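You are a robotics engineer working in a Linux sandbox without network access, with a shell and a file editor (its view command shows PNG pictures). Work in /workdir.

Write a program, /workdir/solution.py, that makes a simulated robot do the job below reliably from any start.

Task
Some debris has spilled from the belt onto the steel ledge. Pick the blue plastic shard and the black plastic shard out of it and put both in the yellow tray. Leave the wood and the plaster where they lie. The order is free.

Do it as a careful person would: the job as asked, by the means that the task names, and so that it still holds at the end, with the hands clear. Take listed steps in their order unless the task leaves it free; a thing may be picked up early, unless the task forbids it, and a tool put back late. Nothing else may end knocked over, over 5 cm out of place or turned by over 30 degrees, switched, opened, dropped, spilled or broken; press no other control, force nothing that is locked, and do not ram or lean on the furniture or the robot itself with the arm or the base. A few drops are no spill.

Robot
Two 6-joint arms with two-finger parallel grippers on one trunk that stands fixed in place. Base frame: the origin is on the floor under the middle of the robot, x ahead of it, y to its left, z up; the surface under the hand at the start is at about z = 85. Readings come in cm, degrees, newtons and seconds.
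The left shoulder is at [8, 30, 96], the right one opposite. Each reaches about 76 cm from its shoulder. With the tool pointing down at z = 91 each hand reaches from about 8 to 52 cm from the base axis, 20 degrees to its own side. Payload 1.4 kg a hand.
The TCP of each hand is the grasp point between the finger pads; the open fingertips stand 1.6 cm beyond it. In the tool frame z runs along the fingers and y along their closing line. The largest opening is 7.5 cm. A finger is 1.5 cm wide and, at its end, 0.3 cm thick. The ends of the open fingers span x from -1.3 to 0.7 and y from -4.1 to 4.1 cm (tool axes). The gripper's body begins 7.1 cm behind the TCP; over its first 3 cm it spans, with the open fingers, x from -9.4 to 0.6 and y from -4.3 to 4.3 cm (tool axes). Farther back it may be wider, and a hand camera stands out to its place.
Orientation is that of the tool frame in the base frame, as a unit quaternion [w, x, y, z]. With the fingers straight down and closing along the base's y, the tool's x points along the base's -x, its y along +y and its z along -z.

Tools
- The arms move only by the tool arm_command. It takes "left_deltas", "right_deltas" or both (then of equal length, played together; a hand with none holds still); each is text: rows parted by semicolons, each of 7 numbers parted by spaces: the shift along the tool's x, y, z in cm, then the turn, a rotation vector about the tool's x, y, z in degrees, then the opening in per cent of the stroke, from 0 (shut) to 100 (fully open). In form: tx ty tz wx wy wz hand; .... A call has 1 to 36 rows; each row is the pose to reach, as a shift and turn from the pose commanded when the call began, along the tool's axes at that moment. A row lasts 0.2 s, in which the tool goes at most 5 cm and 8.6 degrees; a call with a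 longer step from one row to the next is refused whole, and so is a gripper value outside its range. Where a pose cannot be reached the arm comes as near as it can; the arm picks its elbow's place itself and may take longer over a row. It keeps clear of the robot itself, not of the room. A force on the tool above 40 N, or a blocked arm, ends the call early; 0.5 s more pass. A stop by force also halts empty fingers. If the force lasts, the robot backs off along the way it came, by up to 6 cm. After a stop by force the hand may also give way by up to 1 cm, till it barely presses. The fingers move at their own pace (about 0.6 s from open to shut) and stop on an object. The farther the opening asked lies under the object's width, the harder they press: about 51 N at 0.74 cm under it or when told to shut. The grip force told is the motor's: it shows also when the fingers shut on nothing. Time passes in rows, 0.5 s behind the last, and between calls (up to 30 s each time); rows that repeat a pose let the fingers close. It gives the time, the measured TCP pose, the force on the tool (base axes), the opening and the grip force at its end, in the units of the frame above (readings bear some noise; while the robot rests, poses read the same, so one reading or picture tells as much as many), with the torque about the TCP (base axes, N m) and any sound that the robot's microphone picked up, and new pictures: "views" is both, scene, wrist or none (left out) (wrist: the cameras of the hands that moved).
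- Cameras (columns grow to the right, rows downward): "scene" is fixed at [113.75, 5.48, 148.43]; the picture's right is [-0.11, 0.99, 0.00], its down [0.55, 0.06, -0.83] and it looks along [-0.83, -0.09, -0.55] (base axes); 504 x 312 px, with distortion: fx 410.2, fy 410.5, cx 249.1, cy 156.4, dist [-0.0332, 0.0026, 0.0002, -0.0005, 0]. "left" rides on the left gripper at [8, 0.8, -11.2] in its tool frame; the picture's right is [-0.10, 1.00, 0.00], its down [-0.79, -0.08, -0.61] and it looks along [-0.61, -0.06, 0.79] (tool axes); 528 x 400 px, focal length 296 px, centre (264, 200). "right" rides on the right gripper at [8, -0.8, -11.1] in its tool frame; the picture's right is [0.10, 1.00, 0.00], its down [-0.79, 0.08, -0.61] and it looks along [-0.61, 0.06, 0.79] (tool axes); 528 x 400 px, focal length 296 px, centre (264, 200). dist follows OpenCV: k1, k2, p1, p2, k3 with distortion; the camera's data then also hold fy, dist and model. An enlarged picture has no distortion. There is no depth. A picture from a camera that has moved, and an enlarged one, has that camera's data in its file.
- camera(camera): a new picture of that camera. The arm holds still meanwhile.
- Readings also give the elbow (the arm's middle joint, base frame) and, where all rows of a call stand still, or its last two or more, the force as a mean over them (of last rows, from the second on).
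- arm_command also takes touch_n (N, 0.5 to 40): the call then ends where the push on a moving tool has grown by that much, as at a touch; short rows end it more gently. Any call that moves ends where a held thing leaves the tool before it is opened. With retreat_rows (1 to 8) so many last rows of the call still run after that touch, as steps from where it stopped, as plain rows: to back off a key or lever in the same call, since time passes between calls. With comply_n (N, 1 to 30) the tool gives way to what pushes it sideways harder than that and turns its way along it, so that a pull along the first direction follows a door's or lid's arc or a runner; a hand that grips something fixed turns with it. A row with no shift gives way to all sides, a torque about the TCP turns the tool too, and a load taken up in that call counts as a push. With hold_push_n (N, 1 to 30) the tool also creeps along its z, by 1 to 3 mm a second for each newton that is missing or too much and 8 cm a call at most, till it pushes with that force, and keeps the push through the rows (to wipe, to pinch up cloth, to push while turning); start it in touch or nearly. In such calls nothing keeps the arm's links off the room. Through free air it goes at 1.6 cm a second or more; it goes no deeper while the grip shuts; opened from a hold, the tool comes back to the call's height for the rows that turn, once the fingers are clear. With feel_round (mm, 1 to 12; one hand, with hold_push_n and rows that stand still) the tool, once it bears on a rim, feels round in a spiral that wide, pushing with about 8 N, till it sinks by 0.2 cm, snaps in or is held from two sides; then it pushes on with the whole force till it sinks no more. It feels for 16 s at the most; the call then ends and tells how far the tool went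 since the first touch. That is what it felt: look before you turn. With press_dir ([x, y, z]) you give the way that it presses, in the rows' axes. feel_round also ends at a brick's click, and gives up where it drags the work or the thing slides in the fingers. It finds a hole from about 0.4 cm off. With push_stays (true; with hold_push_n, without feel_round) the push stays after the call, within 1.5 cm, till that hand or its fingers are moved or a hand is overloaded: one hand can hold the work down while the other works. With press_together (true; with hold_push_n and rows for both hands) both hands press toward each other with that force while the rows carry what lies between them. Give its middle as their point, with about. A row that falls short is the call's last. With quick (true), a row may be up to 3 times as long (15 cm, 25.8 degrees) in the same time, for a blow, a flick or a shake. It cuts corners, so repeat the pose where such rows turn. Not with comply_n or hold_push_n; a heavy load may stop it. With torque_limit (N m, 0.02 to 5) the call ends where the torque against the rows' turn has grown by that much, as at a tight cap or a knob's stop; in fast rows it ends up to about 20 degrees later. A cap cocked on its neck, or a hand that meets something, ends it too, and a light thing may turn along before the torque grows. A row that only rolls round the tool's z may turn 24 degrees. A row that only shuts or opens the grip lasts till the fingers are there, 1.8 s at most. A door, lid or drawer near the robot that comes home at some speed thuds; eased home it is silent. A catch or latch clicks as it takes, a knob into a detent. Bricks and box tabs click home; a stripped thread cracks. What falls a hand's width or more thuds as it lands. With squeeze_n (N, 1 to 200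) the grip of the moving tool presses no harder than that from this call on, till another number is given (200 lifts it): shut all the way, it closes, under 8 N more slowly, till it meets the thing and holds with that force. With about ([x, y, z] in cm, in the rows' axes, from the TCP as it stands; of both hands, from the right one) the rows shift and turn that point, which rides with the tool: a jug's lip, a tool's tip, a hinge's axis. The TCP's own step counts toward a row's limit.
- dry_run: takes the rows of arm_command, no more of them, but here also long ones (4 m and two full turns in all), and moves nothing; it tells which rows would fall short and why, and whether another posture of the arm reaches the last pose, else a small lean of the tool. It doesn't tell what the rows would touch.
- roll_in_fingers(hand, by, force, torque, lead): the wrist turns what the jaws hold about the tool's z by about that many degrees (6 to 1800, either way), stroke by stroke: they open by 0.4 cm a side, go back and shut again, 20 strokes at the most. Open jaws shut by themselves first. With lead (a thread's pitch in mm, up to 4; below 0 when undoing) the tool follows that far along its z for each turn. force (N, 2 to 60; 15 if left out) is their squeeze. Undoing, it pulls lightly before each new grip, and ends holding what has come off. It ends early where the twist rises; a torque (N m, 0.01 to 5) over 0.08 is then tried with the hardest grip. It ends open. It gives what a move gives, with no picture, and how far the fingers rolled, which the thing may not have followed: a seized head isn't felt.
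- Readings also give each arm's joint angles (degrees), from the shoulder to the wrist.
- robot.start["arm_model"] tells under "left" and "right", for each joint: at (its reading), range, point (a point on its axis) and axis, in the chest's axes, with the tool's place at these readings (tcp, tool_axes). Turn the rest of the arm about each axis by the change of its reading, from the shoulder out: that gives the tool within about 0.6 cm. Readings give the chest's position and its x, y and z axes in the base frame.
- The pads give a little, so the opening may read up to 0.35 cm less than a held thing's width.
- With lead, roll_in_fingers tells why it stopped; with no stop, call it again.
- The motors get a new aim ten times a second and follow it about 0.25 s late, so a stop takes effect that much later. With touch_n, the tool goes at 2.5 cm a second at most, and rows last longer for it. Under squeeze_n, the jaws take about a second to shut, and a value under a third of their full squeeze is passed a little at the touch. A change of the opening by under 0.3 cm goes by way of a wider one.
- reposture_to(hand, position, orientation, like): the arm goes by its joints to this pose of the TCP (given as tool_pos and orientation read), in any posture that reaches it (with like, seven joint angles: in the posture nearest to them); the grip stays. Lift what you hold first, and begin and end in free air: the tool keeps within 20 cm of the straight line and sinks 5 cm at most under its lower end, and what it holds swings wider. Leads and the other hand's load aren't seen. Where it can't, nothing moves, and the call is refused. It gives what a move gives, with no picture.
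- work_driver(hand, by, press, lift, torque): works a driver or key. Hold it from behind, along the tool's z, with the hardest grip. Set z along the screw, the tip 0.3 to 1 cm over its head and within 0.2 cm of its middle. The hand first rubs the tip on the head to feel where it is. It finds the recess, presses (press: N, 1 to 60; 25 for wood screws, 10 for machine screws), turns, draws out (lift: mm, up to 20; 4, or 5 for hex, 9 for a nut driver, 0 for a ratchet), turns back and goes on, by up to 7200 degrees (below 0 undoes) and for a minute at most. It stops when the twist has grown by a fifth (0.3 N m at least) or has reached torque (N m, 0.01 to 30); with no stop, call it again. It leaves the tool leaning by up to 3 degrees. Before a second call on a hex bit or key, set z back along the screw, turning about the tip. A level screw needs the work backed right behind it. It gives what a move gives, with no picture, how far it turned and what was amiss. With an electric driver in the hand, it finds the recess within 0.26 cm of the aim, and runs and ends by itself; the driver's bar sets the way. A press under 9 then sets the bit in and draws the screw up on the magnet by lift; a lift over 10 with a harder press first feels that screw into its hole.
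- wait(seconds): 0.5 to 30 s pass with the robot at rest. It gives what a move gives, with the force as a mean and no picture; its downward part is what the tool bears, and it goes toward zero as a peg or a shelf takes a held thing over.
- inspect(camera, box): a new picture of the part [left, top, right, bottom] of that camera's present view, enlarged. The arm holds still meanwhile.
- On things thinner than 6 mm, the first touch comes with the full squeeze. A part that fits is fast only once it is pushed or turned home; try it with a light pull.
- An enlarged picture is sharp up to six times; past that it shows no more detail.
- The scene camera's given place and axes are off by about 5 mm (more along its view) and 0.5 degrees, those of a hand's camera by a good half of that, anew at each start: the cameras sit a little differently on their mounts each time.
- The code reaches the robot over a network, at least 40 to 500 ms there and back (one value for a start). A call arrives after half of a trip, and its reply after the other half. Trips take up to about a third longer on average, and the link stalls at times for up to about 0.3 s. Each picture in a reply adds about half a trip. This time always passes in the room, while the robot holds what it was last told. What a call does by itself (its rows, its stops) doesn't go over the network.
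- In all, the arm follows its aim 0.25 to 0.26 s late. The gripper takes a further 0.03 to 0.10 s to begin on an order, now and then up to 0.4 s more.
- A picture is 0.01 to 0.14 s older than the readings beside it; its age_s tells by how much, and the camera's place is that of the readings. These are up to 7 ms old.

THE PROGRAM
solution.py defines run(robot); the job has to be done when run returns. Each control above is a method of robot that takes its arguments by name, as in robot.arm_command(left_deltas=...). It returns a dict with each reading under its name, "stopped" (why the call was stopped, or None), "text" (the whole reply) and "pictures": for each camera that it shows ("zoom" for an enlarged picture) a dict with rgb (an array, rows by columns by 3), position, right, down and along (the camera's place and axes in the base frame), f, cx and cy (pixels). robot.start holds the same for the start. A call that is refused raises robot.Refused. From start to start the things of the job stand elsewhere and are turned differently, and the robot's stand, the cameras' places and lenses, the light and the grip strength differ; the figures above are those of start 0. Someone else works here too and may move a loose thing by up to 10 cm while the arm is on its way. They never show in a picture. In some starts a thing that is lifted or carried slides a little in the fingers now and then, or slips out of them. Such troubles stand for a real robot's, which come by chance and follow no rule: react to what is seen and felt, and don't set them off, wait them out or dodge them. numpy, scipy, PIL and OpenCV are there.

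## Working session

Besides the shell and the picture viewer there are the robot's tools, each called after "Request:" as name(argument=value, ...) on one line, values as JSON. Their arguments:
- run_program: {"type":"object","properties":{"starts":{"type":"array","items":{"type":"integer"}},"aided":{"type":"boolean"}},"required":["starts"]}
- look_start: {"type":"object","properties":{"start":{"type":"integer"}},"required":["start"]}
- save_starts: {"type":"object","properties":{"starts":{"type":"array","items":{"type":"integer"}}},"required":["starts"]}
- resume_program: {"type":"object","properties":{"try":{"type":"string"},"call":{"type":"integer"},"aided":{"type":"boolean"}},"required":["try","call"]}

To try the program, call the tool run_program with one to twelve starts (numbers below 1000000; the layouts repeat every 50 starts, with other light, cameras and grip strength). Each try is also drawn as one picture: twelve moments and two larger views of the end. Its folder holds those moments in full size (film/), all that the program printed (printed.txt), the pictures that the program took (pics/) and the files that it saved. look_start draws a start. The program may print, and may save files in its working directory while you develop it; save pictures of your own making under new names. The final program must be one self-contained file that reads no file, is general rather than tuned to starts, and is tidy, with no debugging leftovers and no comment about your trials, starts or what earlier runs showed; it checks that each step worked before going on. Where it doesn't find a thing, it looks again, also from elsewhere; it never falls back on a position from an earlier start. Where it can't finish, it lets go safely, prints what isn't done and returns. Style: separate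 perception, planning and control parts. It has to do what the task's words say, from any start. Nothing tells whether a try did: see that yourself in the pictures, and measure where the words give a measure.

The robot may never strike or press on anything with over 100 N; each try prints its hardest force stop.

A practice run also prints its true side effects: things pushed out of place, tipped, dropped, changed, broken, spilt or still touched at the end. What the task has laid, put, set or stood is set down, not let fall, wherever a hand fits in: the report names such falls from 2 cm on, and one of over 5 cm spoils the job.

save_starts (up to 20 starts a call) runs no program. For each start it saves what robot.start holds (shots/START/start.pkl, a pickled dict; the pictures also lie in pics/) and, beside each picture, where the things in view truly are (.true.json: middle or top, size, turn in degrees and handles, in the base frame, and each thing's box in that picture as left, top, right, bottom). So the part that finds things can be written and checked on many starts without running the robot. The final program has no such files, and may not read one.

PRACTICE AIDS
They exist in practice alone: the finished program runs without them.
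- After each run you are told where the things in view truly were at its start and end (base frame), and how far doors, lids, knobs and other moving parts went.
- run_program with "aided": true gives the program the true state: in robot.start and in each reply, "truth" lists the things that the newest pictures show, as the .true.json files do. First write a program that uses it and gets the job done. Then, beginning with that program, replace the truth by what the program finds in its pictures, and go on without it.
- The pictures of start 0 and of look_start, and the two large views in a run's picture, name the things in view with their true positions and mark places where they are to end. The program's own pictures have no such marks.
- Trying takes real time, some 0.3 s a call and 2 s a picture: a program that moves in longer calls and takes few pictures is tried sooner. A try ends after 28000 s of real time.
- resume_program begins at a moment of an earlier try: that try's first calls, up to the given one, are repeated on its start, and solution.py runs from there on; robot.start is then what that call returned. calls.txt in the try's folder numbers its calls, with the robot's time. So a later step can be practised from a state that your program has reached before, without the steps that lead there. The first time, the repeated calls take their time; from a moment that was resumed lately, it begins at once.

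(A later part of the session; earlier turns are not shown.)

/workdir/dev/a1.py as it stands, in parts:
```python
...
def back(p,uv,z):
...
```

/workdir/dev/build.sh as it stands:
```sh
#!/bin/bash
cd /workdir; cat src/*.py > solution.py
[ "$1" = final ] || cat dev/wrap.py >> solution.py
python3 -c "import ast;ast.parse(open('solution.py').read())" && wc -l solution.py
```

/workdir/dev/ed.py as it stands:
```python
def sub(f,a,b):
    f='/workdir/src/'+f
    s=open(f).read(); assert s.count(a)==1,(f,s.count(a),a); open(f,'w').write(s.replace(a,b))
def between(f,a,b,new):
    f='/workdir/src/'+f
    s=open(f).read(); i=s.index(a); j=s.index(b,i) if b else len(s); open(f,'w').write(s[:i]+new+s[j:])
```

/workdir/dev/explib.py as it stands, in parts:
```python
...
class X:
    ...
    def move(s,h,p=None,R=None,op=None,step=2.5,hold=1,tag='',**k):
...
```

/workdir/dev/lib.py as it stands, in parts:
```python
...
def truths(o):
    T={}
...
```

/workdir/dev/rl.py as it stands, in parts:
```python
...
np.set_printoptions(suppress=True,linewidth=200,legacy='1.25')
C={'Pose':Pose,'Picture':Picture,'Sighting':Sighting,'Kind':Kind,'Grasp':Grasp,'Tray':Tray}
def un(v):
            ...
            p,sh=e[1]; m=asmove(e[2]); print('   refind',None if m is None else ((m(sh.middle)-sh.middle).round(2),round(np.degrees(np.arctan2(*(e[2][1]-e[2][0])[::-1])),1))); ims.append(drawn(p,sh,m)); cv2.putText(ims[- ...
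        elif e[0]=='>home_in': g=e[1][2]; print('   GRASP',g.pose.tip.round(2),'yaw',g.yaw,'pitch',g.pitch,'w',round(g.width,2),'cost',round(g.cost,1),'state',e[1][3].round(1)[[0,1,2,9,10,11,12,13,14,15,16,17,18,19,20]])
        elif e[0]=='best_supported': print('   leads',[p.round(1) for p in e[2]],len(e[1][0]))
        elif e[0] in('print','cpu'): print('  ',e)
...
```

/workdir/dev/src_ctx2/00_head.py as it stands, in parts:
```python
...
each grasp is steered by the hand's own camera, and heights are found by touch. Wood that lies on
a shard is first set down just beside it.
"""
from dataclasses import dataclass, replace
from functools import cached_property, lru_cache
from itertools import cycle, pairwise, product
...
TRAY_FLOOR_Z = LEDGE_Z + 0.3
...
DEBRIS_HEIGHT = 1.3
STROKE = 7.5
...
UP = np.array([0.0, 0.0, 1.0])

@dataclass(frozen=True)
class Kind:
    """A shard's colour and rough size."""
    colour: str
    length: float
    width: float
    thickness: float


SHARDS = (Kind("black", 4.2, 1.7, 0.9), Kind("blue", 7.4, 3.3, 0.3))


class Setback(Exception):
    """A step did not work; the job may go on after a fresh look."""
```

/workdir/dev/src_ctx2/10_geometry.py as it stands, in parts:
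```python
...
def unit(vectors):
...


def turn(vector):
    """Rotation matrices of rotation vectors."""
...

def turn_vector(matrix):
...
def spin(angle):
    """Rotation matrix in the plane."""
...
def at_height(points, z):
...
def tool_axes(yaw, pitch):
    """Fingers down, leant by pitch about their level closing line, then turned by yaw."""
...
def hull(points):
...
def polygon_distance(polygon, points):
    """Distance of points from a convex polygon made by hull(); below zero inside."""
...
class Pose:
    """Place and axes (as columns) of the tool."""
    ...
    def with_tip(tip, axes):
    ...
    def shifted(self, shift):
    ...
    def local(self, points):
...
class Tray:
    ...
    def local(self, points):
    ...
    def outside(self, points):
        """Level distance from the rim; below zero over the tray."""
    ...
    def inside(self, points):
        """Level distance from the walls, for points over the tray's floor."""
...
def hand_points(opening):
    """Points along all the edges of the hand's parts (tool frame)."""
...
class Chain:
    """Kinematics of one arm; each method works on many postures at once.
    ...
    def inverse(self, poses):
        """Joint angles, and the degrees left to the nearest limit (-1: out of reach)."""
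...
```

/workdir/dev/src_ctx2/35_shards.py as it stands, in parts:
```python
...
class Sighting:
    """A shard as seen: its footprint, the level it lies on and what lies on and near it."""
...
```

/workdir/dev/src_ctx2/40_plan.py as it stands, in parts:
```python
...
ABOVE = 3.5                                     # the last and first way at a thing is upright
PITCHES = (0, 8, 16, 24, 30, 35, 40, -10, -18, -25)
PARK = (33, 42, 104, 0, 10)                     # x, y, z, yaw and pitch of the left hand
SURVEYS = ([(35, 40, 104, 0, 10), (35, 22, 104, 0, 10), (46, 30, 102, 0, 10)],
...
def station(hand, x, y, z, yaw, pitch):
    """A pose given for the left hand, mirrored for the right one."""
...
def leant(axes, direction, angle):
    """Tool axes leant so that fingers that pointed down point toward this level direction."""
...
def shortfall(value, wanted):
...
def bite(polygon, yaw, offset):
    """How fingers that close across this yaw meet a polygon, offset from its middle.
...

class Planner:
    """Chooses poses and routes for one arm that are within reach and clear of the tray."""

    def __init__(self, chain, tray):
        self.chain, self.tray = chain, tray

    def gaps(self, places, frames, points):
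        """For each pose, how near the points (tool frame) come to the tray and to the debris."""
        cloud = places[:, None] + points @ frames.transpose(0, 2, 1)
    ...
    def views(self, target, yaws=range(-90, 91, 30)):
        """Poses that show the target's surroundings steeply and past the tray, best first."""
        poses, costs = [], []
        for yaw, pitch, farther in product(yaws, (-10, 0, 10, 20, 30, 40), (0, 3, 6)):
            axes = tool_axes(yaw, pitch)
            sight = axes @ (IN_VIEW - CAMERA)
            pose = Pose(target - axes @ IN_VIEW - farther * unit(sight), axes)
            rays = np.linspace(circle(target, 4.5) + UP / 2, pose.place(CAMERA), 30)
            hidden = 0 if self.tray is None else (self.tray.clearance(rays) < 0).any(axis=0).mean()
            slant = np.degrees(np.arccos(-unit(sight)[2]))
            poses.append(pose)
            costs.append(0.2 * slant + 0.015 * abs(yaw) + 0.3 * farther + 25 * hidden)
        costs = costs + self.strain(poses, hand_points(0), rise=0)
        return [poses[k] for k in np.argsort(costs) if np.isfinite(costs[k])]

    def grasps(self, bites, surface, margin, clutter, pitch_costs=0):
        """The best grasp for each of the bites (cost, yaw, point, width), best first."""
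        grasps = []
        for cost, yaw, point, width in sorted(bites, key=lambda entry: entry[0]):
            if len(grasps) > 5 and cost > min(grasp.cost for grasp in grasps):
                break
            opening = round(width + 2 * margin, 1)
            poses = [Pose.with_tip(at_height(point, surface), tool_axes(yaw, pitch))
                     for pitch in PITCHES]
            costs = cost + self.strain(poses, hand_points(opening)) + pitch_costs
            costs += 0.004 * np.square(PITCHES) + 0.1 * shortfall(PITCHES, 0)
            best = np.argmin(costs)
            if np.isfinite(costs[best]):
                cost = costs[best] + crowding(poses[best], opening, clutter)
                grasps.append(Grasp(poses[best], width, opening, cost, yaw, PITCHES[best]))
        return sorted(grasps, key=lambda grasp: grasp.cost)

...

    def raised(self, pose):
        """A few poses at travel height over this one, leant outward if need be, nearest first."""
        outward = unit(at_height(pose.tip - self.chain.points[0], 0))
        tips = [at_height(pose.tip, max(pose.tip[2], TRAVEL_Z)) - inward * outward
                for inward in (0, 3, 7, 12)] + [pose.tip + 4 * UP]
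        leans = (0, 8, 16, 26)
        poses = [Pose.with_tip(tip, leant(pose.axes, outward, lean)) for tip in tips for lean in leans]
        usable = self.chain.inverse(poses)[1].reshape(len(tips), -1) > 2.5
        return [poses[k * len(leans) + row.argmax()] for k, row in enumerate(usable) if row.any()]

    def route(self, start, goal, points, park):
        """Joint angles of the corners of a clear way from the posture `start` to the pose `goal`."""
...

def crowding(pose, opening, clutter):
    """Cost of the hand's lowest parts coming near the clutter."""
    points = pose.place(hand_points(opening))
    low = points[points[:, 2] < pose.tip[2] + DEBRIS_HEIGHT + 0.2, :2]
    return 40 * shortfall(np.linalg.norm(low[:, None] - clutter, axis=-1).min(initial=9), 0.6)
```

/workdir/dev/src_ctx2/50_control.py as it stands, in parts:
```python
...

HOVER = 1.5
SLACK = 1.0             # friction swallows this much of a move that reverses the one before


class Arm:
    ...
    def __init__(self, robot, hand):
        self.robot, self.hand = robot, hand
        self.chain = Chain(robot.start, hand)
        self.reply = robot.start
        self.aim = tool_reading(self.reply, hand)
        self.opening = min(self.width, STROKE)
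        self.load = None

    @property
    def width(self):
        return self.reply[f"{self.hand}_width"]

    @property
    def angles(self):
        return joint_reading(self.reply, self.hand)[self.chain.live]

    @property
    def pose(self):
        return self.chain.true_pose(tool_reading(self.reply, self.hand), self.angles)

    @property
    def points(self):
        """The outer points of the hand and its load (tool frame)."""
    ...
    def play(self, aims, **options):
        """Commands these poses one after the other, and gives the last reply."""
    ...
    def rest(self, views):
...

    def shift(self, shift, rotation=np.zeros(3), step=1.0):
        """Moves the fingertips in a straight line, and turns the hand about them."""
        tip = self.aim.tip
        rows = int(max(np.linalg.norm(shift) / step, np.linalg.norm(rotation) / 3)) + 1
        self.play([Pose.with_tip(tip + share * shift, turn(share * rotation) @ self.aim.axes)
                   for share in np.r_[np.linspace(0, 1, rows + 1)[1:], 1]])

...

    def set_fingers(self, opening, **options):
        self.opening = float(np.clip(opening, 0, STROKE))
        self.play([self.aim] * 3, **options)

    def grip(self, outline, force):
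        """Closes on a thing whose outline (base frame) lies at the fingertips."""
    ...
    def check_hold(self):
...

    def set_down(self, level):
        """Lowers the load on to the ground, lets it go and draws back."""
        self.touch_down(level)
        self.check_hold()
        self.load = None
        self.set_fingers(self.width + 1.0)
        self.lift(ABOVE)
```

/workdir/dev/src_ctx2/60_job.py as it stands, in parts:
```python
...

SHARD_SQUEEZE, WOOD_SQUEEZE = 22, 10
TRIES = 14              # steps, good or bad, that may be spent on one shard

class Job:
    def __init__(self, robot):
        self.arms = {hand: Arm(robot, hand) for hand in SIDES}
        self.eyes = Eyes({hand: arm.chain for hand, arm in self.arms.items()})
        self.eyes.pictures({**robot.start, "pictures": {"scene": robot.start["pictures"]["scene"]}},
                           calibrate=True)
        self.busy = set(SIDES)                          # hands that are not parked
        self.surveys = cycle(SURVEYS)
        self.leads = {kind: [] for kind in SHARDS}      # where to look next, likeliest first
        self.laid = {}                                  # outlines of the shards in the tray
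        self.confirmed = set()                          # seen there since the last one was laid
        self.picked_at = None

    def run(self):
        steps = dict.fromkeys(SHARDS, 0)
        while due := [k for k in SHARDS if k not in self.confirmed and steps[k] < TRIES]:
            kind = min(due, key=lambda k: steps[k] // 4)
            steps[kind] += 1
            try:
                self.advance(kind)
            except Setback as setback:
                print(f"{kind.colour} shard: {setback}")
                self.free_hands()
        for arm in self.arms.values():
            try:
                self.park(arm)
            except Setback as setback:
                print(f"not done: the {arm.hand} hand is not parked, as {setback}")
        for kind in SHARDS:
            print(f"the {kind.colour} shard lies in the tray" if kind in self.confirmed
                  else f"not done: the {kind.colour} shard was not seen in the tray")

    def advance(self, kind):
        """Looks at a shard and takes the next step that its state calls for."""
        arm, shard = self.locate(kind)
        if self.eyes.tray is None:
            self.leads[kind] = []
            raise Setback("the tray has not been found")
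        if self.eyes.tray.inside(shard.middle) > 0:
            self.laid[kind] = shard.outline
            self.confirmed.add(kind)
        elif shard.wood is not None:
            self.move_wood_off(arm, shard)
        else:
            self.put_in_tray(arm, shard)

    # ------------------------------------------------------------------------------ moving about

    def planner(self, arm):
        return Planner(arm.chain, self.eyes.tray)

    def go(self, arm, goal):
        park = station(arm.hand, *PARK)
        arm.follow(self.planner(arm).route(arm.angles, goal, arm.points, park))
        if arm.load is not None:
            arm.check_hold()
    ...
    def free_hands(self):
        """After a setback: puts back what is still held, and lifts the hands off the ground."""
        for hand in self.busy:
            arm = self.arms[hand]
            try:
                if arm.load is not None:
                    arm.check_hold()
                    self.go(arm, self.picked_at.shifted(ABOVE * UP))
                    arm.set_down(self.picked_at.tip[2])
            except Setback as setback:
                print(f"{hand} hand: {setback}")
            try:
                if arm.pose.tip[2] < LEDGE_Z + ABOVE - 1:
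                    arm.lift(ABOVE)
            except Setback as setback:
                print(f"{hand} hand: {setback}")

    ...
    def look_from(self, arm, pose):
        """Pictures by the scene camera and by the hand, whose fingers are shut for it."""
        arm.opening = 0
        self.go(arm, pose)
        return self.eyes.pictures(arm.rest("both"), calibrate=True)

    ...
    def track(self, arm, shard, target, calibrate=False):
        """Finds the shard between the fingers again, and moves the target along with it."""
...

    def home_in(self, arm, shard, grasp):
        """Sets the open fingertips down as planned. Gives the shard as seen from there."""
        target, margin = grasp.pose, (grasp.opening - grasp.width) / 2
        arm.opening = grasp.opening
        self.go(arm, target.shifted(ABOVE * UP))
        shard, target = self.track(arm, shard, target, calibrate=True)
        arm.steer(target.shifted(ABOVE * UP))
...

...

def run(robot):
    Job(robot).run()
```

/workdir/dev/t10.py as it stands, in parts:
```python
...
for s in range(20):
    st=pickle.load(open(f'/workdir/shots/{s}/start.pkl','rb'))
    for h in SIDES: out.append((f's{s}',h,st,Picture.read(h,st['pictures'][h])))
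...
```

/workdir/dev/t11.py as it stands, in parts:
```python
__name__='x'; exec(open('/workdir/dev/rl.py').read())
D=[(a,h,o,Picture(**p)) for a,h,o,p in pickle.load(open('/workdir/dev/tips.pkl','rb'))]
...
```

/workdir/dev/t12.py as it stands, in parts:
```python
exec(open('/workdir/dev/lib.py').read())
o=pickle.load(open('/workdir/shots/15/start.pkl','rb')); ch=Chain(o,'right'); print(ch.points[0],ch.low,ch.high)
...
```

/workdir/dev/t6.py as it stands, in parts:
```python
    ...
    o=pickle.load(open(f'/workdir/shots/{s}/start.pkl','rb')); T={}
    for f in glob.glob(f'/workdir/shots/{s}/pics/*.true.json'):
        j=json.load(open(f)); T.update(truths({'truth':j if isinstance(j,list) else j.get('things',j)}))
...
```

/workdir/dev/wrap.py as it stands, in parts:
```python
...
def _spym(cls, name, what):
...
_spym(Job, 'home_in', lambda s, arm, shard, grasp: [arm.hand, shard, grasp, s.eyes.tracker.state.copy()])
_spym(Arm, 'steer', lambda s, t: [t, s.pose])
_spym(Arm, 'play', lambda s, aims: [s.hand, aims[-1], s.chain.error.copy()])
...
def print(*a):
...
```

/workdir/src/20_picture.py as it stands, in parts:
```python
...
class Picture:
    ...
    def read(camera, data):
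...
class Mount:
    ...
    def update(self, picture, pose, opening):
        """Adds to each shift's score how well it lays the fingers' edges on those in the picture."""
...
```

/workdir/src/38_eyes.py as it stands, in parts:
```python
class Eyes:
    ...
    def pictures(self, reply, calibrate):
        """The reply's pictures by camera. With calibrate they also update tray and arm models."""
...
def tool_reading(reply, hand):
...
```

View /workdir/dev/m2.png

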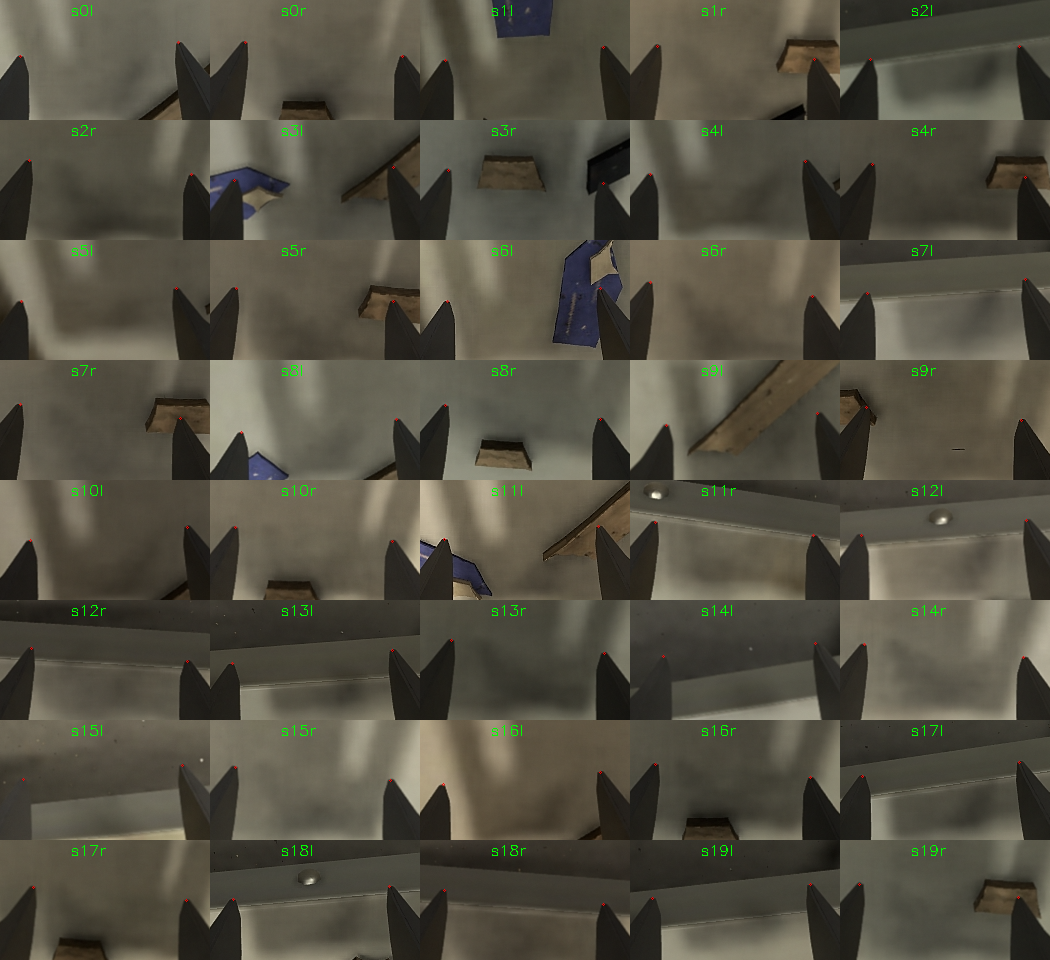

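```bash
cd /workdir && cat > /tmp/e2.py <<'EOF'
exec(open('/workdir/dev/ed.py').read())
sub('00_head.py','''    """A shard's colour and rough size."""
    colour: str
    length: float
    width: float
    thickness: float


SHARDS = (Kind("black", 4.2, 1.7, 0.9), Kind("blue", 7.4, 3.3, 0.3))
''','''    """A shard's colour and rough size, and how far the fingers that grip it may lean."""
    colour: str
    length: float
    width: float
    thickness: float
    steepest: float             # leaning fingers ride over a low edge


SHARDS = (Kind("black", 4.2, 1.7, 0.9, 35), Kind("blue", 7.4, 3.3, 0.3, 16))
''')
sub('00_head.py','''a shard is first set down just beside it.
''','''a shard is first set down just beside it, and a shard that lies awkwardly is first slid a little.
''')
P='40_plan.py'
sub(P,"PITCHES = (0, 8, 16, 24, 30, 35, 40, -10, -18, -25)\n","PITCHES = np.array([0, 8, 16, 24, 30, 35, 40, -10, -18, -25])\nNARROW = 0.5                                    # the opening for looking and for sliding\n")
between(P,'@dataclass(frozen=True)\nclass Grasp','class Planner','''def shard_bites(shard):
    """Bites across the shard near its middle, each as cost, yaw, point and width."""
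    bites = []
    for yaw, share in product(range(-150, 151, 6), np.linspace(-0.35, 0.35, 11)):
        offset = share * shard.kind.length
        if met := bite(shard.outline, yaw, offset):
            point, width, wedge, skew = met
            if width < STROKE - 1.8 and wedge < 22 and skew < 45:
                cost = 0.03 * wedge ** 2 + 0.012 * skew ** 2 + offset ** 2 + 0.01 * abs(yaw)
                bites.append((cost, yaw, point, width))
    return bites


def wood_bites(shard):
    """Bites across the wood in which a finger stands on the shard, so that this stays below."""
    bites = []
    for yaw in range(-150, 151, 5):
        here = []
        for offset in np.linspace(-0.4, 0.4, 9):
            if met := bite(shard.wood, yaw, offset):
                point, width, wedge, skew = met
                fingers = point + np.outer([1, -1], spin(yaw)[:, 1]) * (width / 2 + 0.7)
                footing = -polygon_distance(shard.outline, fingers).min()
                if footing > 0 and wedge < 25 and skew < 28:
                    cost = 0.03 * wedge ** 2 + 0.07 * skew ** 2 + 8 * offset ** 2
                    cost += 30 * shortfall(footing, 0.4) + 0.01 * abs(yaw)
                    here.append((cost, yaw, point, width))
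        bites += sorted(here, key=lambda entry: entry[0])[:2]
    return bites


def pitch_cost(pitch, steepest):
    return 4 * np.square(pitch / steepest) + 0.1 * shortfall(pitch, 0)


def low_points(pose, opening):
    """The parts of the hand that reach down among the debris, as seen from above."""
    points = pose.place(hand_points(opening))
    return points[points[:, 2] < pose.tip[2] + DEBRIS_HEIGHT + 0.2, :2]


def crowding(pose, opening, clutter):
    """Cost of the hand coming near the clutter."""
    distances = np.linalg.norm(low_points(pose, opening)[:, None] - clutter, axis=-1)
    return 40 * shortfall(distances.min(initial=9), 0.6)


def swept(polygon, shift):
    return hull(np.r_[polygon, polygon + shift])


@dataclass(frozen=True)
class Landing:
    """Where the fingertips come down, how wide they stand and by how much they may miss."""
    pose: Pose
    opening: float
    leeway: float
    cost: float
    slide: np.ndarray = None    # if given, they press on the shard and slide it by this much


''')
between(P,'    def grasps(self','    def raised','''    def landings(self, bites, surface, margin, clutter, steepest):
        """The best landing for each of the better bites, best first."""
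        pitches, landings = PITCHES[np.abs(PITCHES) <= steepest], []
        for cost, yaw, point, width in sorted(bites, key=lambda entry: entry[0]):
            if len(landings) > 5 and cost > min(landing.cost for landing in landings):
                break
            opening = round(width + 2 * margin, 1)
            poses = [Pose.with_tip(at_height(point, surface), tool_axes(yaw, pitch))
                     for pitch in pitches]
            costs = cost + self.strain(poses, hand_points(opening)) + pitch_cost(pitches, steepest)
            if np.isfinite(costs.min()):
                pose = poses[np.argmin(costs)]
                landings.append(Landing(pose, opening, max(margin - 0.3, 0.3),
                                        costs.min() + crowding(pose, opening, clutter)))
        return sorted(landings, key=lambda landing: landing.cost)

    def shard_landing(self, shard):
        """A grasp of the shard, or else a slide toward a place with a better grasp, or None."""
        bites = shard_bites(shard)
        options = self.landings(bites, shard.level, 0.9, shard.clutter, shard.kind.steepest)[:1]
        if not options or options[0].cost > 6:
            options += self.slides(shard, bites)
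        if not options:
            options = self.landings(bites, shard.level, 0.9, shard.clutter, PITCHES.max())
        return min(options, key=lambda landing: landing.cost, default=None)

    def free_shifts(self, shard):
        """Level shifts along which the shard meets neither clutter nor tray."""
        shifts = []
        for angle in range(0, 360, 20):
            for reach in (1.5, 3, 4.5, 6, 8, 10, 13):
                shift = reach * spin(angle)[0]
                clear = polygon_distance(swept(shard.outline, shift), shard.clutter)
                now = polygon_distance(shard.outline, shard.clutter)
                if (np.any(clear < np.minimum(0.7, now - 0.05))
                        or self.tray.outside(shard.outline + shift).min() < 0):
                    break
                shifts.append(shift)
        return shifts

    def slides(self, shard, bites):
        """Strokes that slide the shard toward where it is easy to grasp; costs include the grasp."""
        steepest, shifts = shard.kind.steepest, self.free_shifts(shard)
        by_yaw = {entry[1]: entry for entry in sorted(bites, key=lambda entry: -entry[0])}
        bites = sorted(by_yaw.values(), key=lambda entry: entry[0])[:8]
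        if not shifts or not bites:
            return []
        goals = []
        for (cost, yaw, point, width), pitch in product(bites, (0, steepest / 2, steepest)):
            opening = round(width + 1.8, 1)
            poses = [Pose.with_tip(at_height(point + shift, shard.level), tool_axes(yaw, pitch))
                     for shift in shifts]
            goals.append([cost + pitch_cost(pitch, steepest) + strain
                          + crowding(pose, opening, shard.clutter) if strain < 20 else np.inf
                          for pose, strain in zip(poses, self.strain(poses, hand_points(opening)))])
        totals = np.min(goals, axis=0) + 2 + 0.5 * np.linalg.norm(shifts, axis=1)
        strokes = [self.stroke(shard, shifts[k], totals[k])
                   for k in np.argsort(totals)[:4] if np.isfinite(totals[k])]
        return [stroke for stroke in strokes if np.isfinite(stroke.cost)]

    def stroke(self, shard, shift, cost):
        """The easiest way to slide the shard along the shift; the fingers creep on it meanwhile."""
        slide = unit(shift) * min(1.2 * np.linalg.norm(shift), 3 + shard.kind.width)
        tip = at_height(shard.middle - 0.1 * slide, shard.level + shard.kind.thickness)
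        stances = list(product(range(-150, 151, 15), PITCHES))
        poses = [Pose.with_tip(tip, tool_axes(*stance)) for stance in stances]
        ends = [pose.shifted(at_height(slide, 0)) for pose in poses]
        strain = np.maximum(*(self.strain(some, hand_points(NARROW)) for some in (poses, ends)))
        best = np.argmin(strain + [0.01 * abs(yaw) + pitch_cost(pitch, 50) for yaw, pitch in stances])
        return Landing(poses[best], NARROW, 0.4, cost + 0.3 * strain[best], slide)

    def wood_move(self, shard):
        """A grasp of the wood on the shard and the level shift that takes it off, or None."""
        top = shard.level + shard.kind.thickness
        grasps = self.landings(wood_bites(shard), top, 0.65, shard.clutter, PITCHES.max())
        needed = shard.outline                  # the room that the next step will take
        if (later := self.shard_landing(shard)) is not None:
            needed = (hull(low_points(later.pose, later.opening)) if later.slide is None
                      else swept(shard.outline, later.slide))
        moves = [move for grasp in grasps[:3] for move in self.wood_rests(shard, grasp, needed)]
        return min(moves, key=lambda move: move[0])[1:] if moves else None

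    def wood_rests(self, shard, grasp, needed):
        """Short level shifts that take the wood clear of the shard, as cost, grasp and shift."""
        shifts = np.array([reach * spin(angle)[0] for reach in np.arange(1.0, 3.7, 0.2)
                           for angle in range(0, 360, 15)])

        def gap(polygon):
            return np.minimum(polygon_distance(polygon, shard.wood + shifts[:, None]).min(axis=1),
                              polygon_distance(shard.wood, polygon - shifts[:, None]).min(axis=1))

        costs = grasp.cost + 6 * np.linalg.norm(shifts, axis=1)
        costs += 12 * shortfall(gap(shard.outline), 1.0) + 15 * shortfall(gap(needed), 0.9)
        clear = gap(shard.outline) > 0.5
        shifts, costs = shifts[clear], costs[clear]
        poses = [grasp.pose.shifted(at_height(shift, -shard.kind.thickness)) for shift in shifts]
        if not poses:
            return []
        costs += self.strain(poses, hand_points(grasp.opening))
        costs += [crowding(pose, grasp.opening, shard.clutter) + 20 * shortfall(
                      polygon_distance(shard.wood + shift, shard.clutter).min(initial=9), 0.4)
                  for pose, shift in zip(poses, shifts)]
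        return [(cost, grasp, shift) for cost, shift in zip(costs, shifts) if np.isfinite(cost)]

    def run_up(self, pose, points):
        """A short level offset across the arm's reach, to the side with more room."""
        sides = np.outer([1, -1], unit(np.cross(UP, pose.tip - self.chain.points[0])))
        return sides[np.argmax(self.gaps(pose.position + sides, pose.axes[None], points)[0])]

    def tray_place(self, held, load, others):
        """A pose that lays the load (tool frame) in the tray, apart from the others.

        If it can, the hand keeps the pitch of the pose `held`. A far tray calls for it to be
        turned aside and leant outward.
        """
        kept = round(np.degrees(np.arcsin(-held.axes[2, 0])))
        spots = np.array(list(product(np.linspace(-11, 11, 11), np.linspace(-6.6, 6.6, 7))))
        tips = at_height(self.tray.centre + spots @ spin(self.tray.yaw).T, TRAY_FLOOR_Z)
        tips = tips[np.argsort(np.linalg.norm(tips - self.chain.points[0], axis=1))[:45]]
        best = (np.inf, None)
        for leans, pitches in (((0,), (kept,)), ((0,), (0, 8, 16, 24, 32)), ((10, 20), (0, 12, 24))):
            poses, costs = [], []
            for tip, turned, lean, pitch in product(tips, range(-90, 91, 30), leans, pitches):
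                outward = at_height(tip - self.chain.points[0], 0)
                yaw = round(np.degrees(np.arctan2(outward[1], outward[0]))) + turned
                poses.append(Pose.with_tip(tip, leant(tool_axes(yaw, pitch), outward, lean)))
                costs.append(0.01 * abs(turned) + 0.15 * (lean + abs(pitch - kept)))
            laid = np.array([pose.place(load[::len(load) // 12 + 1]) for pose in poses])
            apart = np.linalg.norm(laid[:, :, None, :2] - others, axis=-1).min(axis=(1, 2), initial=9)
            costs += self.strain(poses, hand_points(4.0)) + shortfall(apart, 4) ** 2
            costs += shortfall(self.tray.inside(laid).min(axis=1), 3) ** 2
            best = min(best, (costs.min(), poses[np.argmin(costs)]), key=lambda pair: pair[0])
            if best[0] < 2.5:
                break
        if best[1] is None:
            raise Setback("no place in the tray is within reach")
        return best[1]

''')
between(P,'\n\ndef crowding(pose, opening, clutter):\n    """Cost of the hand\'s',None,'\n\n')
sub(P,"hand_points(0), rise=0","hand_points(NARROW), rise=0")
sub('00_head.py',"from functools import cached_property, lru_cache","from functools import lru_cache")

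C='50_control.py'
sub(C,'''HOVER = 1.5
SLACK = 1.0             # friction swallows this much of a move that reverses the one before
''','''HOVER = 2.0
ARCH = 1.5              # the hand comes down by this much at the end of each small move
''')
sub(C,'''    @property
    def points(self):''','''    @property
    def lag(self):
        """How far the fingertips stand above their aim."""
        return tool_reading(self.reply, self.hand).tip[2] - self.aim.tip[2]

    @property
    def points(self):''')
between(C,'    def shift(self','    def set_fingers','''    def glide(self, corners, step):
        """Moves the fingertips in straight lines through these aims, and stops at each."""
        aims = []
        for a, b in pairwise([self.aim, *corners]):
            shift, rotation = b.tip - a.tip, turn_vector(b.axes @ a.axes.T)
            rows = int(max(np.linalg.norm(shift) / step, np.linalg.norm(rotation) / 3)) + 1
            aims += [Pose.with_tip(a.tip + share * shift, turn(share * rotation) @ a.axes)
                     for share in np.r_[np.linspace(0, 1, rows + 1)[1:], 1]]
        self.play(aims)

    def shift(self, shift, step=0.5):
        self.glide([self.aim.shifted(shift)], step)

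    def miss(self, target):
        """The level shift and the turn that would take the fingertips to the target."""
        pose = self.pose
        return at_height(target.tip - pose.tip, 0), turn_vector(target.axes @ pose.axes.T)

    def hop(self, target, run_up):
        """Moves the fingertips to the target in an arch.

        Each hop ends the same way, so that the joints' friction leaves the hand off its aim by
        the same amount, and the next hop can allow for that.
        """
        shift, rotation = self.miss(target)
        if np.linalg.norm(shift) > 6 or np.linalg.norm(rotation) > 15:
            raise Setback("the hand did not get to its place")
        rise = target.tip[2] - self.pose.tip[2] + self.lag
        goal = Pose.with_tip(self.aim.tip + shift + rise * UP, turn(rotation) @ self.aim.axes)
        top = goal.shifted(ARCH * UP)
        self.glide([self.aim.shifted((rise + ARCH) * UP), top.shifted(run_up), top, goal], 0.8)

    def steer(self, target, run_up):
        """Hops till the fingertips stand over the target."""
        for _ in range(3):
            shift, rotation = self.miss(target)
            if np.linalg.norm(shift) < 0.15 and np.linalg.norm(rotation) < 1:
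                return
            self.hop(target, run_up)

    def lift(self):
        self.shift((ABOVE + self.lag + 0.5) * UP, step=0.8)

    def lower(self, expected, lowest):
        """Lowers the fingertips till they rest on something or reach `lowest`. Tells if they rest."""
        if (height := self.pose.tip[2] - expected - 0.4) > 0:
            self.shift(-height * UP)
        heights = [self.pose.tip[2]]
        while heights[-1] > lowest:
            self.shift(-0.35 * UP)
            heights.append(self.pose.tip[2])
            if len(heights) > 2 and heights[-3] - heights[-1] < 0.25 or self.lag > 2.2:
                return True
        return False

    def touch_down(self, expected):
        """Sets the fingertips down lightly, and gives their height."""
        if not self.lower(expected, expected - 2):
            raise Setback("the fingers found no ground")
        return self.pose.tip[2]

''')
between(C,'    def set_down',None,'''    def set_down(self, level, doubt):
        """Lowers the load on to a level that is known within `doubt`, lets it go and draws back."""
        self.lower(level, level + 0.1 - doubt)
        self.check_hold()
        self.set_fingers(self.width + 0.9)
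        self.load = None
        self.lift()


''')

J='60_job.py'
sub(J,"SHARD_SQUEEZE, WOOD_SQUEEZE = 22, 10\n","SHARD_SQUEEZE, WOOD_SQUEEZE = 16, 10\nPRESS = 0.7             # the aim goes this much deeper to keep the fingertips on the ground\n")
sub(J,'''        self.eyes.pictures({**robot.start,''','''        self.eyes.pictures(robot.start, calibrate=False)
        self.eyes.pictures({**robot.start,''')
sub(J,"        self.picked_at = None\n","        self.wood = np.zeros((0, 2))                    # outline of the wood that was laid aside\n        self.picked_at = None\n")
between(J,'        elif shard.wood is not None','    # -----','''            return
        if shard.wood is not None:
            self.move_wood_off(arm, shard)
            return
        self.laid.pop(kind, None)
        landing = self.planner(arm).shard_landing(shard)
        if landing is None:
            raise Setback("there is no way to grasp it")
        if landing.slide is None:
            self.put_in_tray(arm, shard, landing)
        else:
            self.slide(arm, shard, landing)

''')
sub(J,"        self.wood = np.zeros((0, 2))                    # outline of the wood that was laid aside\n","")
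sub(J,"arm.set_down(self.picked_at.tip[2])","arm.set_down(self.picked_at.tip[2], 0.5)")
sub(J,"                    arm.lift(ABOVE)\n","                    arm.lift()\n")
sub(J,"whose fingers are shut for it","whose fingers are kept out of the way")
sub(J,"arm.opening = 0\n","arm.opening = NARROW\n")
between(J,'    def home_in','def run(robot)','''    def home_in(self, arm, shard, landing):
        """Sets the fingertips down as planned. Gives the shard as seen from there."""
        target, arm.opening = landing.pose, landing.opening
        run_up = self.planner(arm).run_up(target, arm.points)
        self.go(arm, target.shifted(ABOVE * UP))
        shard, target = self.track(arm, shard, target, calibrate=True)
        arm.hop(target.shifted(HOVER * UP), run_up)
        shard, target = self.track(arm, shard, target)
        arm.steer(target.shifted(HOVER * UP), run_up)
        for _ in range(4):
            rise = arm.touch_down(target.tip[2]) - target.tip[2]
            shard, target = self.track(arm, replace(shard, level=shard.level + rise),
                                       target.shifted(rise * UP))
            across = target.axes[:, 1]
            if np.abs(arm.miss(target)[0] @ np.c_[across, np.cross(across, UP)]).max() < landing.leeway:
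                self.picked_at = arm.pose
                return shard
            arm.hop(target.shifted(HOVER * UP), run_up)
        raise Setback("the fingers do not come down where they should")

    def move_wood_off(self, arm, shard):
        """Lifts the wood off the shard and lays it just beside it, unturned."""
        if (move := self.planner(arm).wood_move(shard)) is None:
            raise Setback("there is no way to take the wood off it")
        grasp, aside = move
        shard = self.home_in(arm, shard, grasp)
        arm.grip(shard.wood, WOOD_SQUEEZE)
        arm.hop(self.picked_at.shifted(at_height(aside, 0.7)),
                self.planner(arm).run_up(grasp.pose, hand_points(grasp.opening)))
        arm.set_down(shard.level, 0.0)

    def slide(self, arm, shard, landing):
        """Presses lightly on the shard and draws it along the ledge."""
        self.home_in(arm, shard, landing)
        arm.shift(-PRESS * UP)
        arm.shift(at_height(landing.slide, 0))
        self.leads[shard.kind].insert(0, arm.pose.tip[:2])
        arm.lift()

    def put_in_tray(self, arm, shard, grasp):
        kind = shard.kind
        shard = self.home_in(arm, shard, grasp)
        arm.shift(-PRESS * UP)
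        arm.grip(shard.outline, SHARD_SQUEEZE)
        try:
            arm.lift()
            place = self.tray_place(arm)
            for _ in range(3):
                tray = self.eyes.tray
                self.go(arm, self.planner(arm).raised(place)[0])
                self.eyes.pictures(arm.rest("both"), calibrate=True)
                if self.eyes.tray.offset(tray) < 1.2:
                    break
                place = self.tray_place(arm)
            self.go(arm, place.shifted(ABOVE * UP))
            self.laid[kind] = place.place(arm.load)[:, :2]
            self.confirmed.clear()
            arm.set_down(place.tip[2], 1.5)
        finally:
            self.leads[kind] = [arm.pose.tip[:2], shard.middle]

    def tray_place(self, arm):
        others = np.concatenate([np.zeros((0, 2)), *self.laid.values()])
        return self.planner(arm).tray_place(self.picked_at, arm.load, others)


''')
EOF
python3 /tmp/e2.py && cat > dev/t8.py <<'EOF'
exec(open('/workdir/dev/lib.py').read())
# planner on synthetic outlines
BLUE=np.array([[-3.6,-1.5],[.87,-1.7],[3.9,.23],[2,1.7],[-3.6,1.5]]); WOOD=np.array([[1.2,.15],[2.07,-.8],[3.2,-.1],[2.5,.6]])
BLACK=np.array([[-2,-.85],[2.2,-.85],[1.3,.85],[-2,.85]])
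def yp(p): return f"y{np.degrees(np.arctan2(-p.axes[0,1],p.axes[1,1])):.0f}p{np.degrees(np.arcsin(-p.axes[2,0])):.0f}"
def dense(P): return np.concatenate([np.linspace(a,b,5) for a,b in zip(P,np.roll(P,1,0))])
for s in map(int,sys.argv[1:] or range(20)):
    o=pickle.load(open(f'/workdir/shots/{s}/start.pkl','rb')); T={}; TH=[]
    for f in glob.glob(f'/workdir/shots/{s}/pics/*.true.json'): th=json.load(open(f))['things']; TH+=th; T.update(truths({'truth':th}))
    CL=[dense((np.array([[1,1],[-1,1],[-1,-1],[1,-1]])*t['size'][:2]/2)@spin(t['yaw']).T+t['centre'][:2]) for t in TH if t['name'] in('pine stick','chipboard chip','plywood chip','small plasterboard piece') and t['centre'][0]<66]
    CL=np.concatenate(CL)
    tray=Tray(np.array(T['tray']['centre'][:2]),T['tray']['yaw']); out=f'{s:2d}'
    for k,h,poly in((SHARDS[0],'right',BLACK),(SHARDS[1],'left',BLUE)):
        if k.colour not in T: continue
        t0=time.time(); t=T[k.colour]; put=lambda p:hull(p@spin(t['yaw']).T+t['centre'][:2])
        sh=Sighting(k,put(poly),85,0,put(WOOD) if h=='left' else None,CL[np.linalg.norm(CL-t['centre'][:2],axis=1)<16])
        ch=Chain(o,h); pl=Planner(ch,tray); park=station(h,*PARK)
        try:
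            out+=f' || {k.colour}'
            if sh.wood is not None:
                g,a=pl.wood_move(sh); out+=f' wood {yp(g.pose)} c{g.cost:.0f} a{np.linalg.norm(a):.1f}'
                sh=replace(sh,wood=None,clutter=np.r_[sh.clutter,dense(sh.wood+a)])
            for n in range(6):
                g=pl.shard_landing(sh)
                if g.slide is None: break
                out+=f' SLIDE{g.slide.round(0)}{yp(g.pose)}c{g.cost:.0f}'; sh=replace(sh,outline=sh.outline+.75*g.slide)
            gap=pl.gaps(g.pose.position[None],g.pose.axes[None],hand_points(g.opening))[0][0]
            out+=f' grasp {yp(g.pose)} c{g.cost:.0f} gap{gap:.1f}'
            load=g.pose.local(at_height(sh.outline,85)); p=pl.tray_place(g.pose,load,np.zeros((0,2))); pts=np.r_[hand_points(round(g.opening-1.8,1)),load]
            r=pl.route(ch.inverse([g.pose.shifted(ABOVE*UP)])[0][0],pl.raised(p)[0],pts,park); r2=pl.route(r[-1],p.shifted(ABOVE*UP),pts,park)
            out+=f' place{tray.local(p.tip).round(0)}{yp(p)} {time.time()-t0:.0f}s'
        except Exception as e: import traceback; out+=' FAIL '+traceback.format_exc()[-160:]
    print(out,flush=True)
EOF
(python3 dev/t8.py 0 1 2 3 4 5 6 7 8 9 > /tmp/a.txt &  python3 dev/t8.py 10 11 12 13 14 15 16 17 18 19 > /tmp/b.txt; wait); cat /tmp/a.txt /tmp/b.txt
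```

```text
 0 || black grasp y30p24 c3 gap3.2 place[-2. -2.]y33p24 4s || blue wood y70p-0 c7 a3.6 SLIDE[3. 5.]y60p8c7 grasp y-42p8 c4 gap1.5 place[9. 4.]y-27p8 13s
 1 || black grasp y-48p-0 c0 gap17.6 place[9. 4.]y53p8 2s || blue wood y20p-0 c1 a2.4 grasp y-0p-0 c0 gap1.5 place[ 9. -4.]y-23p-0 2s
 2 || black grasp y-24p-0 c0 gap6.7 place[-9.  7.]y41p-0 1s || blue wood y25p8 c1 a3.0 grasp y6p8 c4 gap1.0 place[9. 4.]y-22p8 5s
 3 || black grasp y-48p-0 c0 gap5.3 place[9. 4.]y41p-0 1s || blue wood y-60p-0 c1 a2.4 grasp y102p-0 c1 gap3.5 place[ 9. -4.]y-42p-0 2s
 4 || black grasp y-42p-0 c2 gap3.5 place[ 9. -7.]y37p-0 2s || blue wood y115p-0 c2 a2.4 grasp y96p-0 c1 gap3.5 place[-9. -4.]y-24p-0 2s
 5 || black grasp y-18p-0 c0 gap3.1 place[ 9. -4.]y38p-0 1s || blue wood y50p16 c3 a3.2 SLIDE[-4. -0.]y-15p16c5 grasp y30p8 c1 gap2.1 place[-9. -4.]y-27p8 15s
 6 || blue wood y5p-0 c0 a2.4 grasp y-12p-0 c0 gap5.2 place[9. 4.]y-22p-0 2s
 7 || black grasp y-84p-0 c1 gap3.5 place[-9.  4.]y37p-0 1s || blue wood y40p16 c4 a2.6 grasp y30p8 c1 gap2.9 place[9. 4.]y-26p8 3s
 8 || black grasp y-30p-0 c1 gap1.6 place[11. -4.]y85p-0 1s || blue wood y-25p30 c3 a3.0 SLIDE[-3.  5.]y-0p-0c6 grasp y-42p8 c2 gap1.6 place[-9. -4.]y-27p8 12s
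 9 || black grasp y-78p-0 c1 gap3.6 place[ 9. -4.]y25p-0 1s || blue wood y-15p16 c4 a3.6 SLIDE[-1.  1.]y-15p16c5 grasp y48p8 c2 gap1.8 place[-9. -4.]y-35p8 13s
10 || black grasp y-12p-0 c2 gap2.2 place[ 9. -7.]y35p-0 3s || blue wood y-45p30 c3 a2.6 SLIDE[-5.  2.]y-0p24c6 grasp y114p-0 c2 gap3.6 place[-9. -2.]y-27p-0 29s
11 || black grasp y-30p-0 c0 gap2.5 place[ 9. -4.]y24p-0 1s || blue wood y75p-0 c1 a2.4 grasp y54p-0 c1 gap5.5 place[-9. -4.]y-98p-0 2s
12 || black grasp y42p24 c3 gap11.6 place[-4. -4.]y28p24 4s || blue wood y65p-0 c13 a3.4 SLIDE[1. 4.]y105p-0c8 grasp y12p16 c5 gap1.5 place[ 7. -2.]y-26p16 12s
13 || black grasp y-0p16 c1 gap6.3 place[ 9. -4.]y12p16 1s || blue wood y-25p16 c2 a2.6 grasp y120p-0 c2 gap3.9 place[-7. -4.]y-22p-0 3s
14 || black grasp y-66p-0 c1 gap3.5 place[11. -4.]y102p-0 1s || blue wood y-25p8 c1 a2.4 grasp y-42p8 c2 gap2.1 place[-9. -4.]y-17p8 3s
15 || black grasp y-0p24 c2 gap9.7 place[ 9. -4.]y9p32 3s || blue wood y-25p40 c9 a2.6 SLIDE[-5.  4.]y120p-10c7 grasp y36p8 c2 gap1.6 place[-9. -4.]y-9p8 13s
16 || black grasp y42p30 c5 gap1.6 place[ 4. -4.]y6p30 5s || blue wood y25p35 c10 a2.4 SLIDE[-6. -0.]y-0p35c8 SLIDE[-6. -2.]y-0p24c6 grasp y102p-0 c3 gap3.5 place[-9. -4.]y-29p-0 41s
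17 || black grasp y24p-0 c0 gap9.5 place[11. -4.]y31p-0 1s || blue wood y20p-0 c1 a2.4 grasp y-0p-0 c0 gap3.7 place[-2. -4.]y57p-0 2s
18 || black SLIDE[-4. -3.]y30p40c11 SLIDE[-4. -2.]y15p35c8 grasp y42p30 c6 gap1.3 place[4. 4.]y21p30 27s || blue wood y100p-0 c4 a2.8 grasp y84p-0 c1 gap3.5 place[ 0. -4.]y21p10 4s
19 || black grasp y66p8 c1 gap4.5 place[9. 4.]y51p8 1s || blue wood y120p-18 c4 a2.6 grasp y96p-0 c1 gap3.5 place[ 9. -4.]y-26p-0 2s
```

```bash
cd /workdir && python3 - <<'EOF'
exec(open('dev/ed.py').read())
sub('40_plan.py',"costs.append(0.01 * abs(turned) + 0.15 * (lean + abs(pitch - kept)))","costs.append(0.01 * abs(turned) + 0.15 * (lean + abs(pitch - kept))\n                             + 0.2 * shortfall(self.tray.inside(tip), 9))")
s=open('dev/wrap.py').read()
s=s.replace("_spym(Arm, 'steer', lambda s, t: [t, s.pose])","_spym(Arm, 'hop', lambda s, t, r: [t, s.pose])")
open('dev/wrap.py','w').write(s)
s=open('dev/rl.py').read()
s=s.replace("'Grasp':Grasp","'Landing':Landing").replace("""'yaw',g.yaw,'pitch',g.pitch,'w',round(g.width,2),""","""f"y{np.degrees(np.arctan2(-g.pose.axes[0,1],g.pose.axes[1,1])):.0f}p{np.degrees(np.arcsin(-g.pose.axes[2,0])):.0f}",'op',g.opening,'' if g.slide is None else f'SLIDE{g.slide.round(1)}',""")
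open('dev/rl.py','w').write(s)
EOF
cat > dev/sum.py <<'EOF'
# one-paragraph summary of runs: sum.py PREFIX
__name__='x'; exec(open('/workdir/dev/rl.py').read())
for r in sorted(glob.glob(f'/workdir/runs/{sys.argv[1]}*')):
    try: L=load(r)
    except Exception as e: print(r,e); continue
    out=[]; n=0; T0={}; T={}; touches=0
    for e in L:
        if e[0]=='call':
            n=e[4]; o=e[3]; T.update(truths(o)); [T0.setdefault(k,v) for k,v in T.items()]
            if 'set_fingers<grip' in e[1]: out.append(f"w{o[h+'_width']}")
            if 'rest<track' in e[1]: out.append('.')
            if o.get('stopped'): out.append(f"STOP@{n}")
        elif e[0]=='>play': h=e[1][0]
        elif e[0]=='>home_in':
            sh,g=e[1][1:3]; out.append(f" |{n} {h[0]} {'slide' if g.slide is not None else 'wood' if sh.wood is not None else sh.kind.colour} y{np.degrees(np.arctan2(-g.pose.axes[0,1],g.pose.axes[1,1])):.0f}p{np.degrees(np.arcsin(-g.pose.axes[2,0])):.0f}c{g.cost:.0f}")
        elif e[0]=='best_supported': out.append('S')
        elif e[0]=='print' and 'lies in the tray' not in e[1]: out.append(f' [{n}: {e[1][-300:]}]')
        elif e[0]=='cpu': out.append(f' calls {n} cpu {e[1]:.0f}')
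    for k in('wood','tray'):
        if k in T: out.append(f" {k} {np.linalg.norm(np.subtract(T[k]['centre'],T0[k]['centre'])[:2]):.1f}cm {(T[k]['yaw']-T0[k]['yaw']+180)%360-180:.0f}deg")
    print(r.split('/')[-1],''.join(out))
EOF
dev/build.sh; python3 -m pyflakes solution.py 2>/dev/null | head
```

```text
1579 solution.py
```

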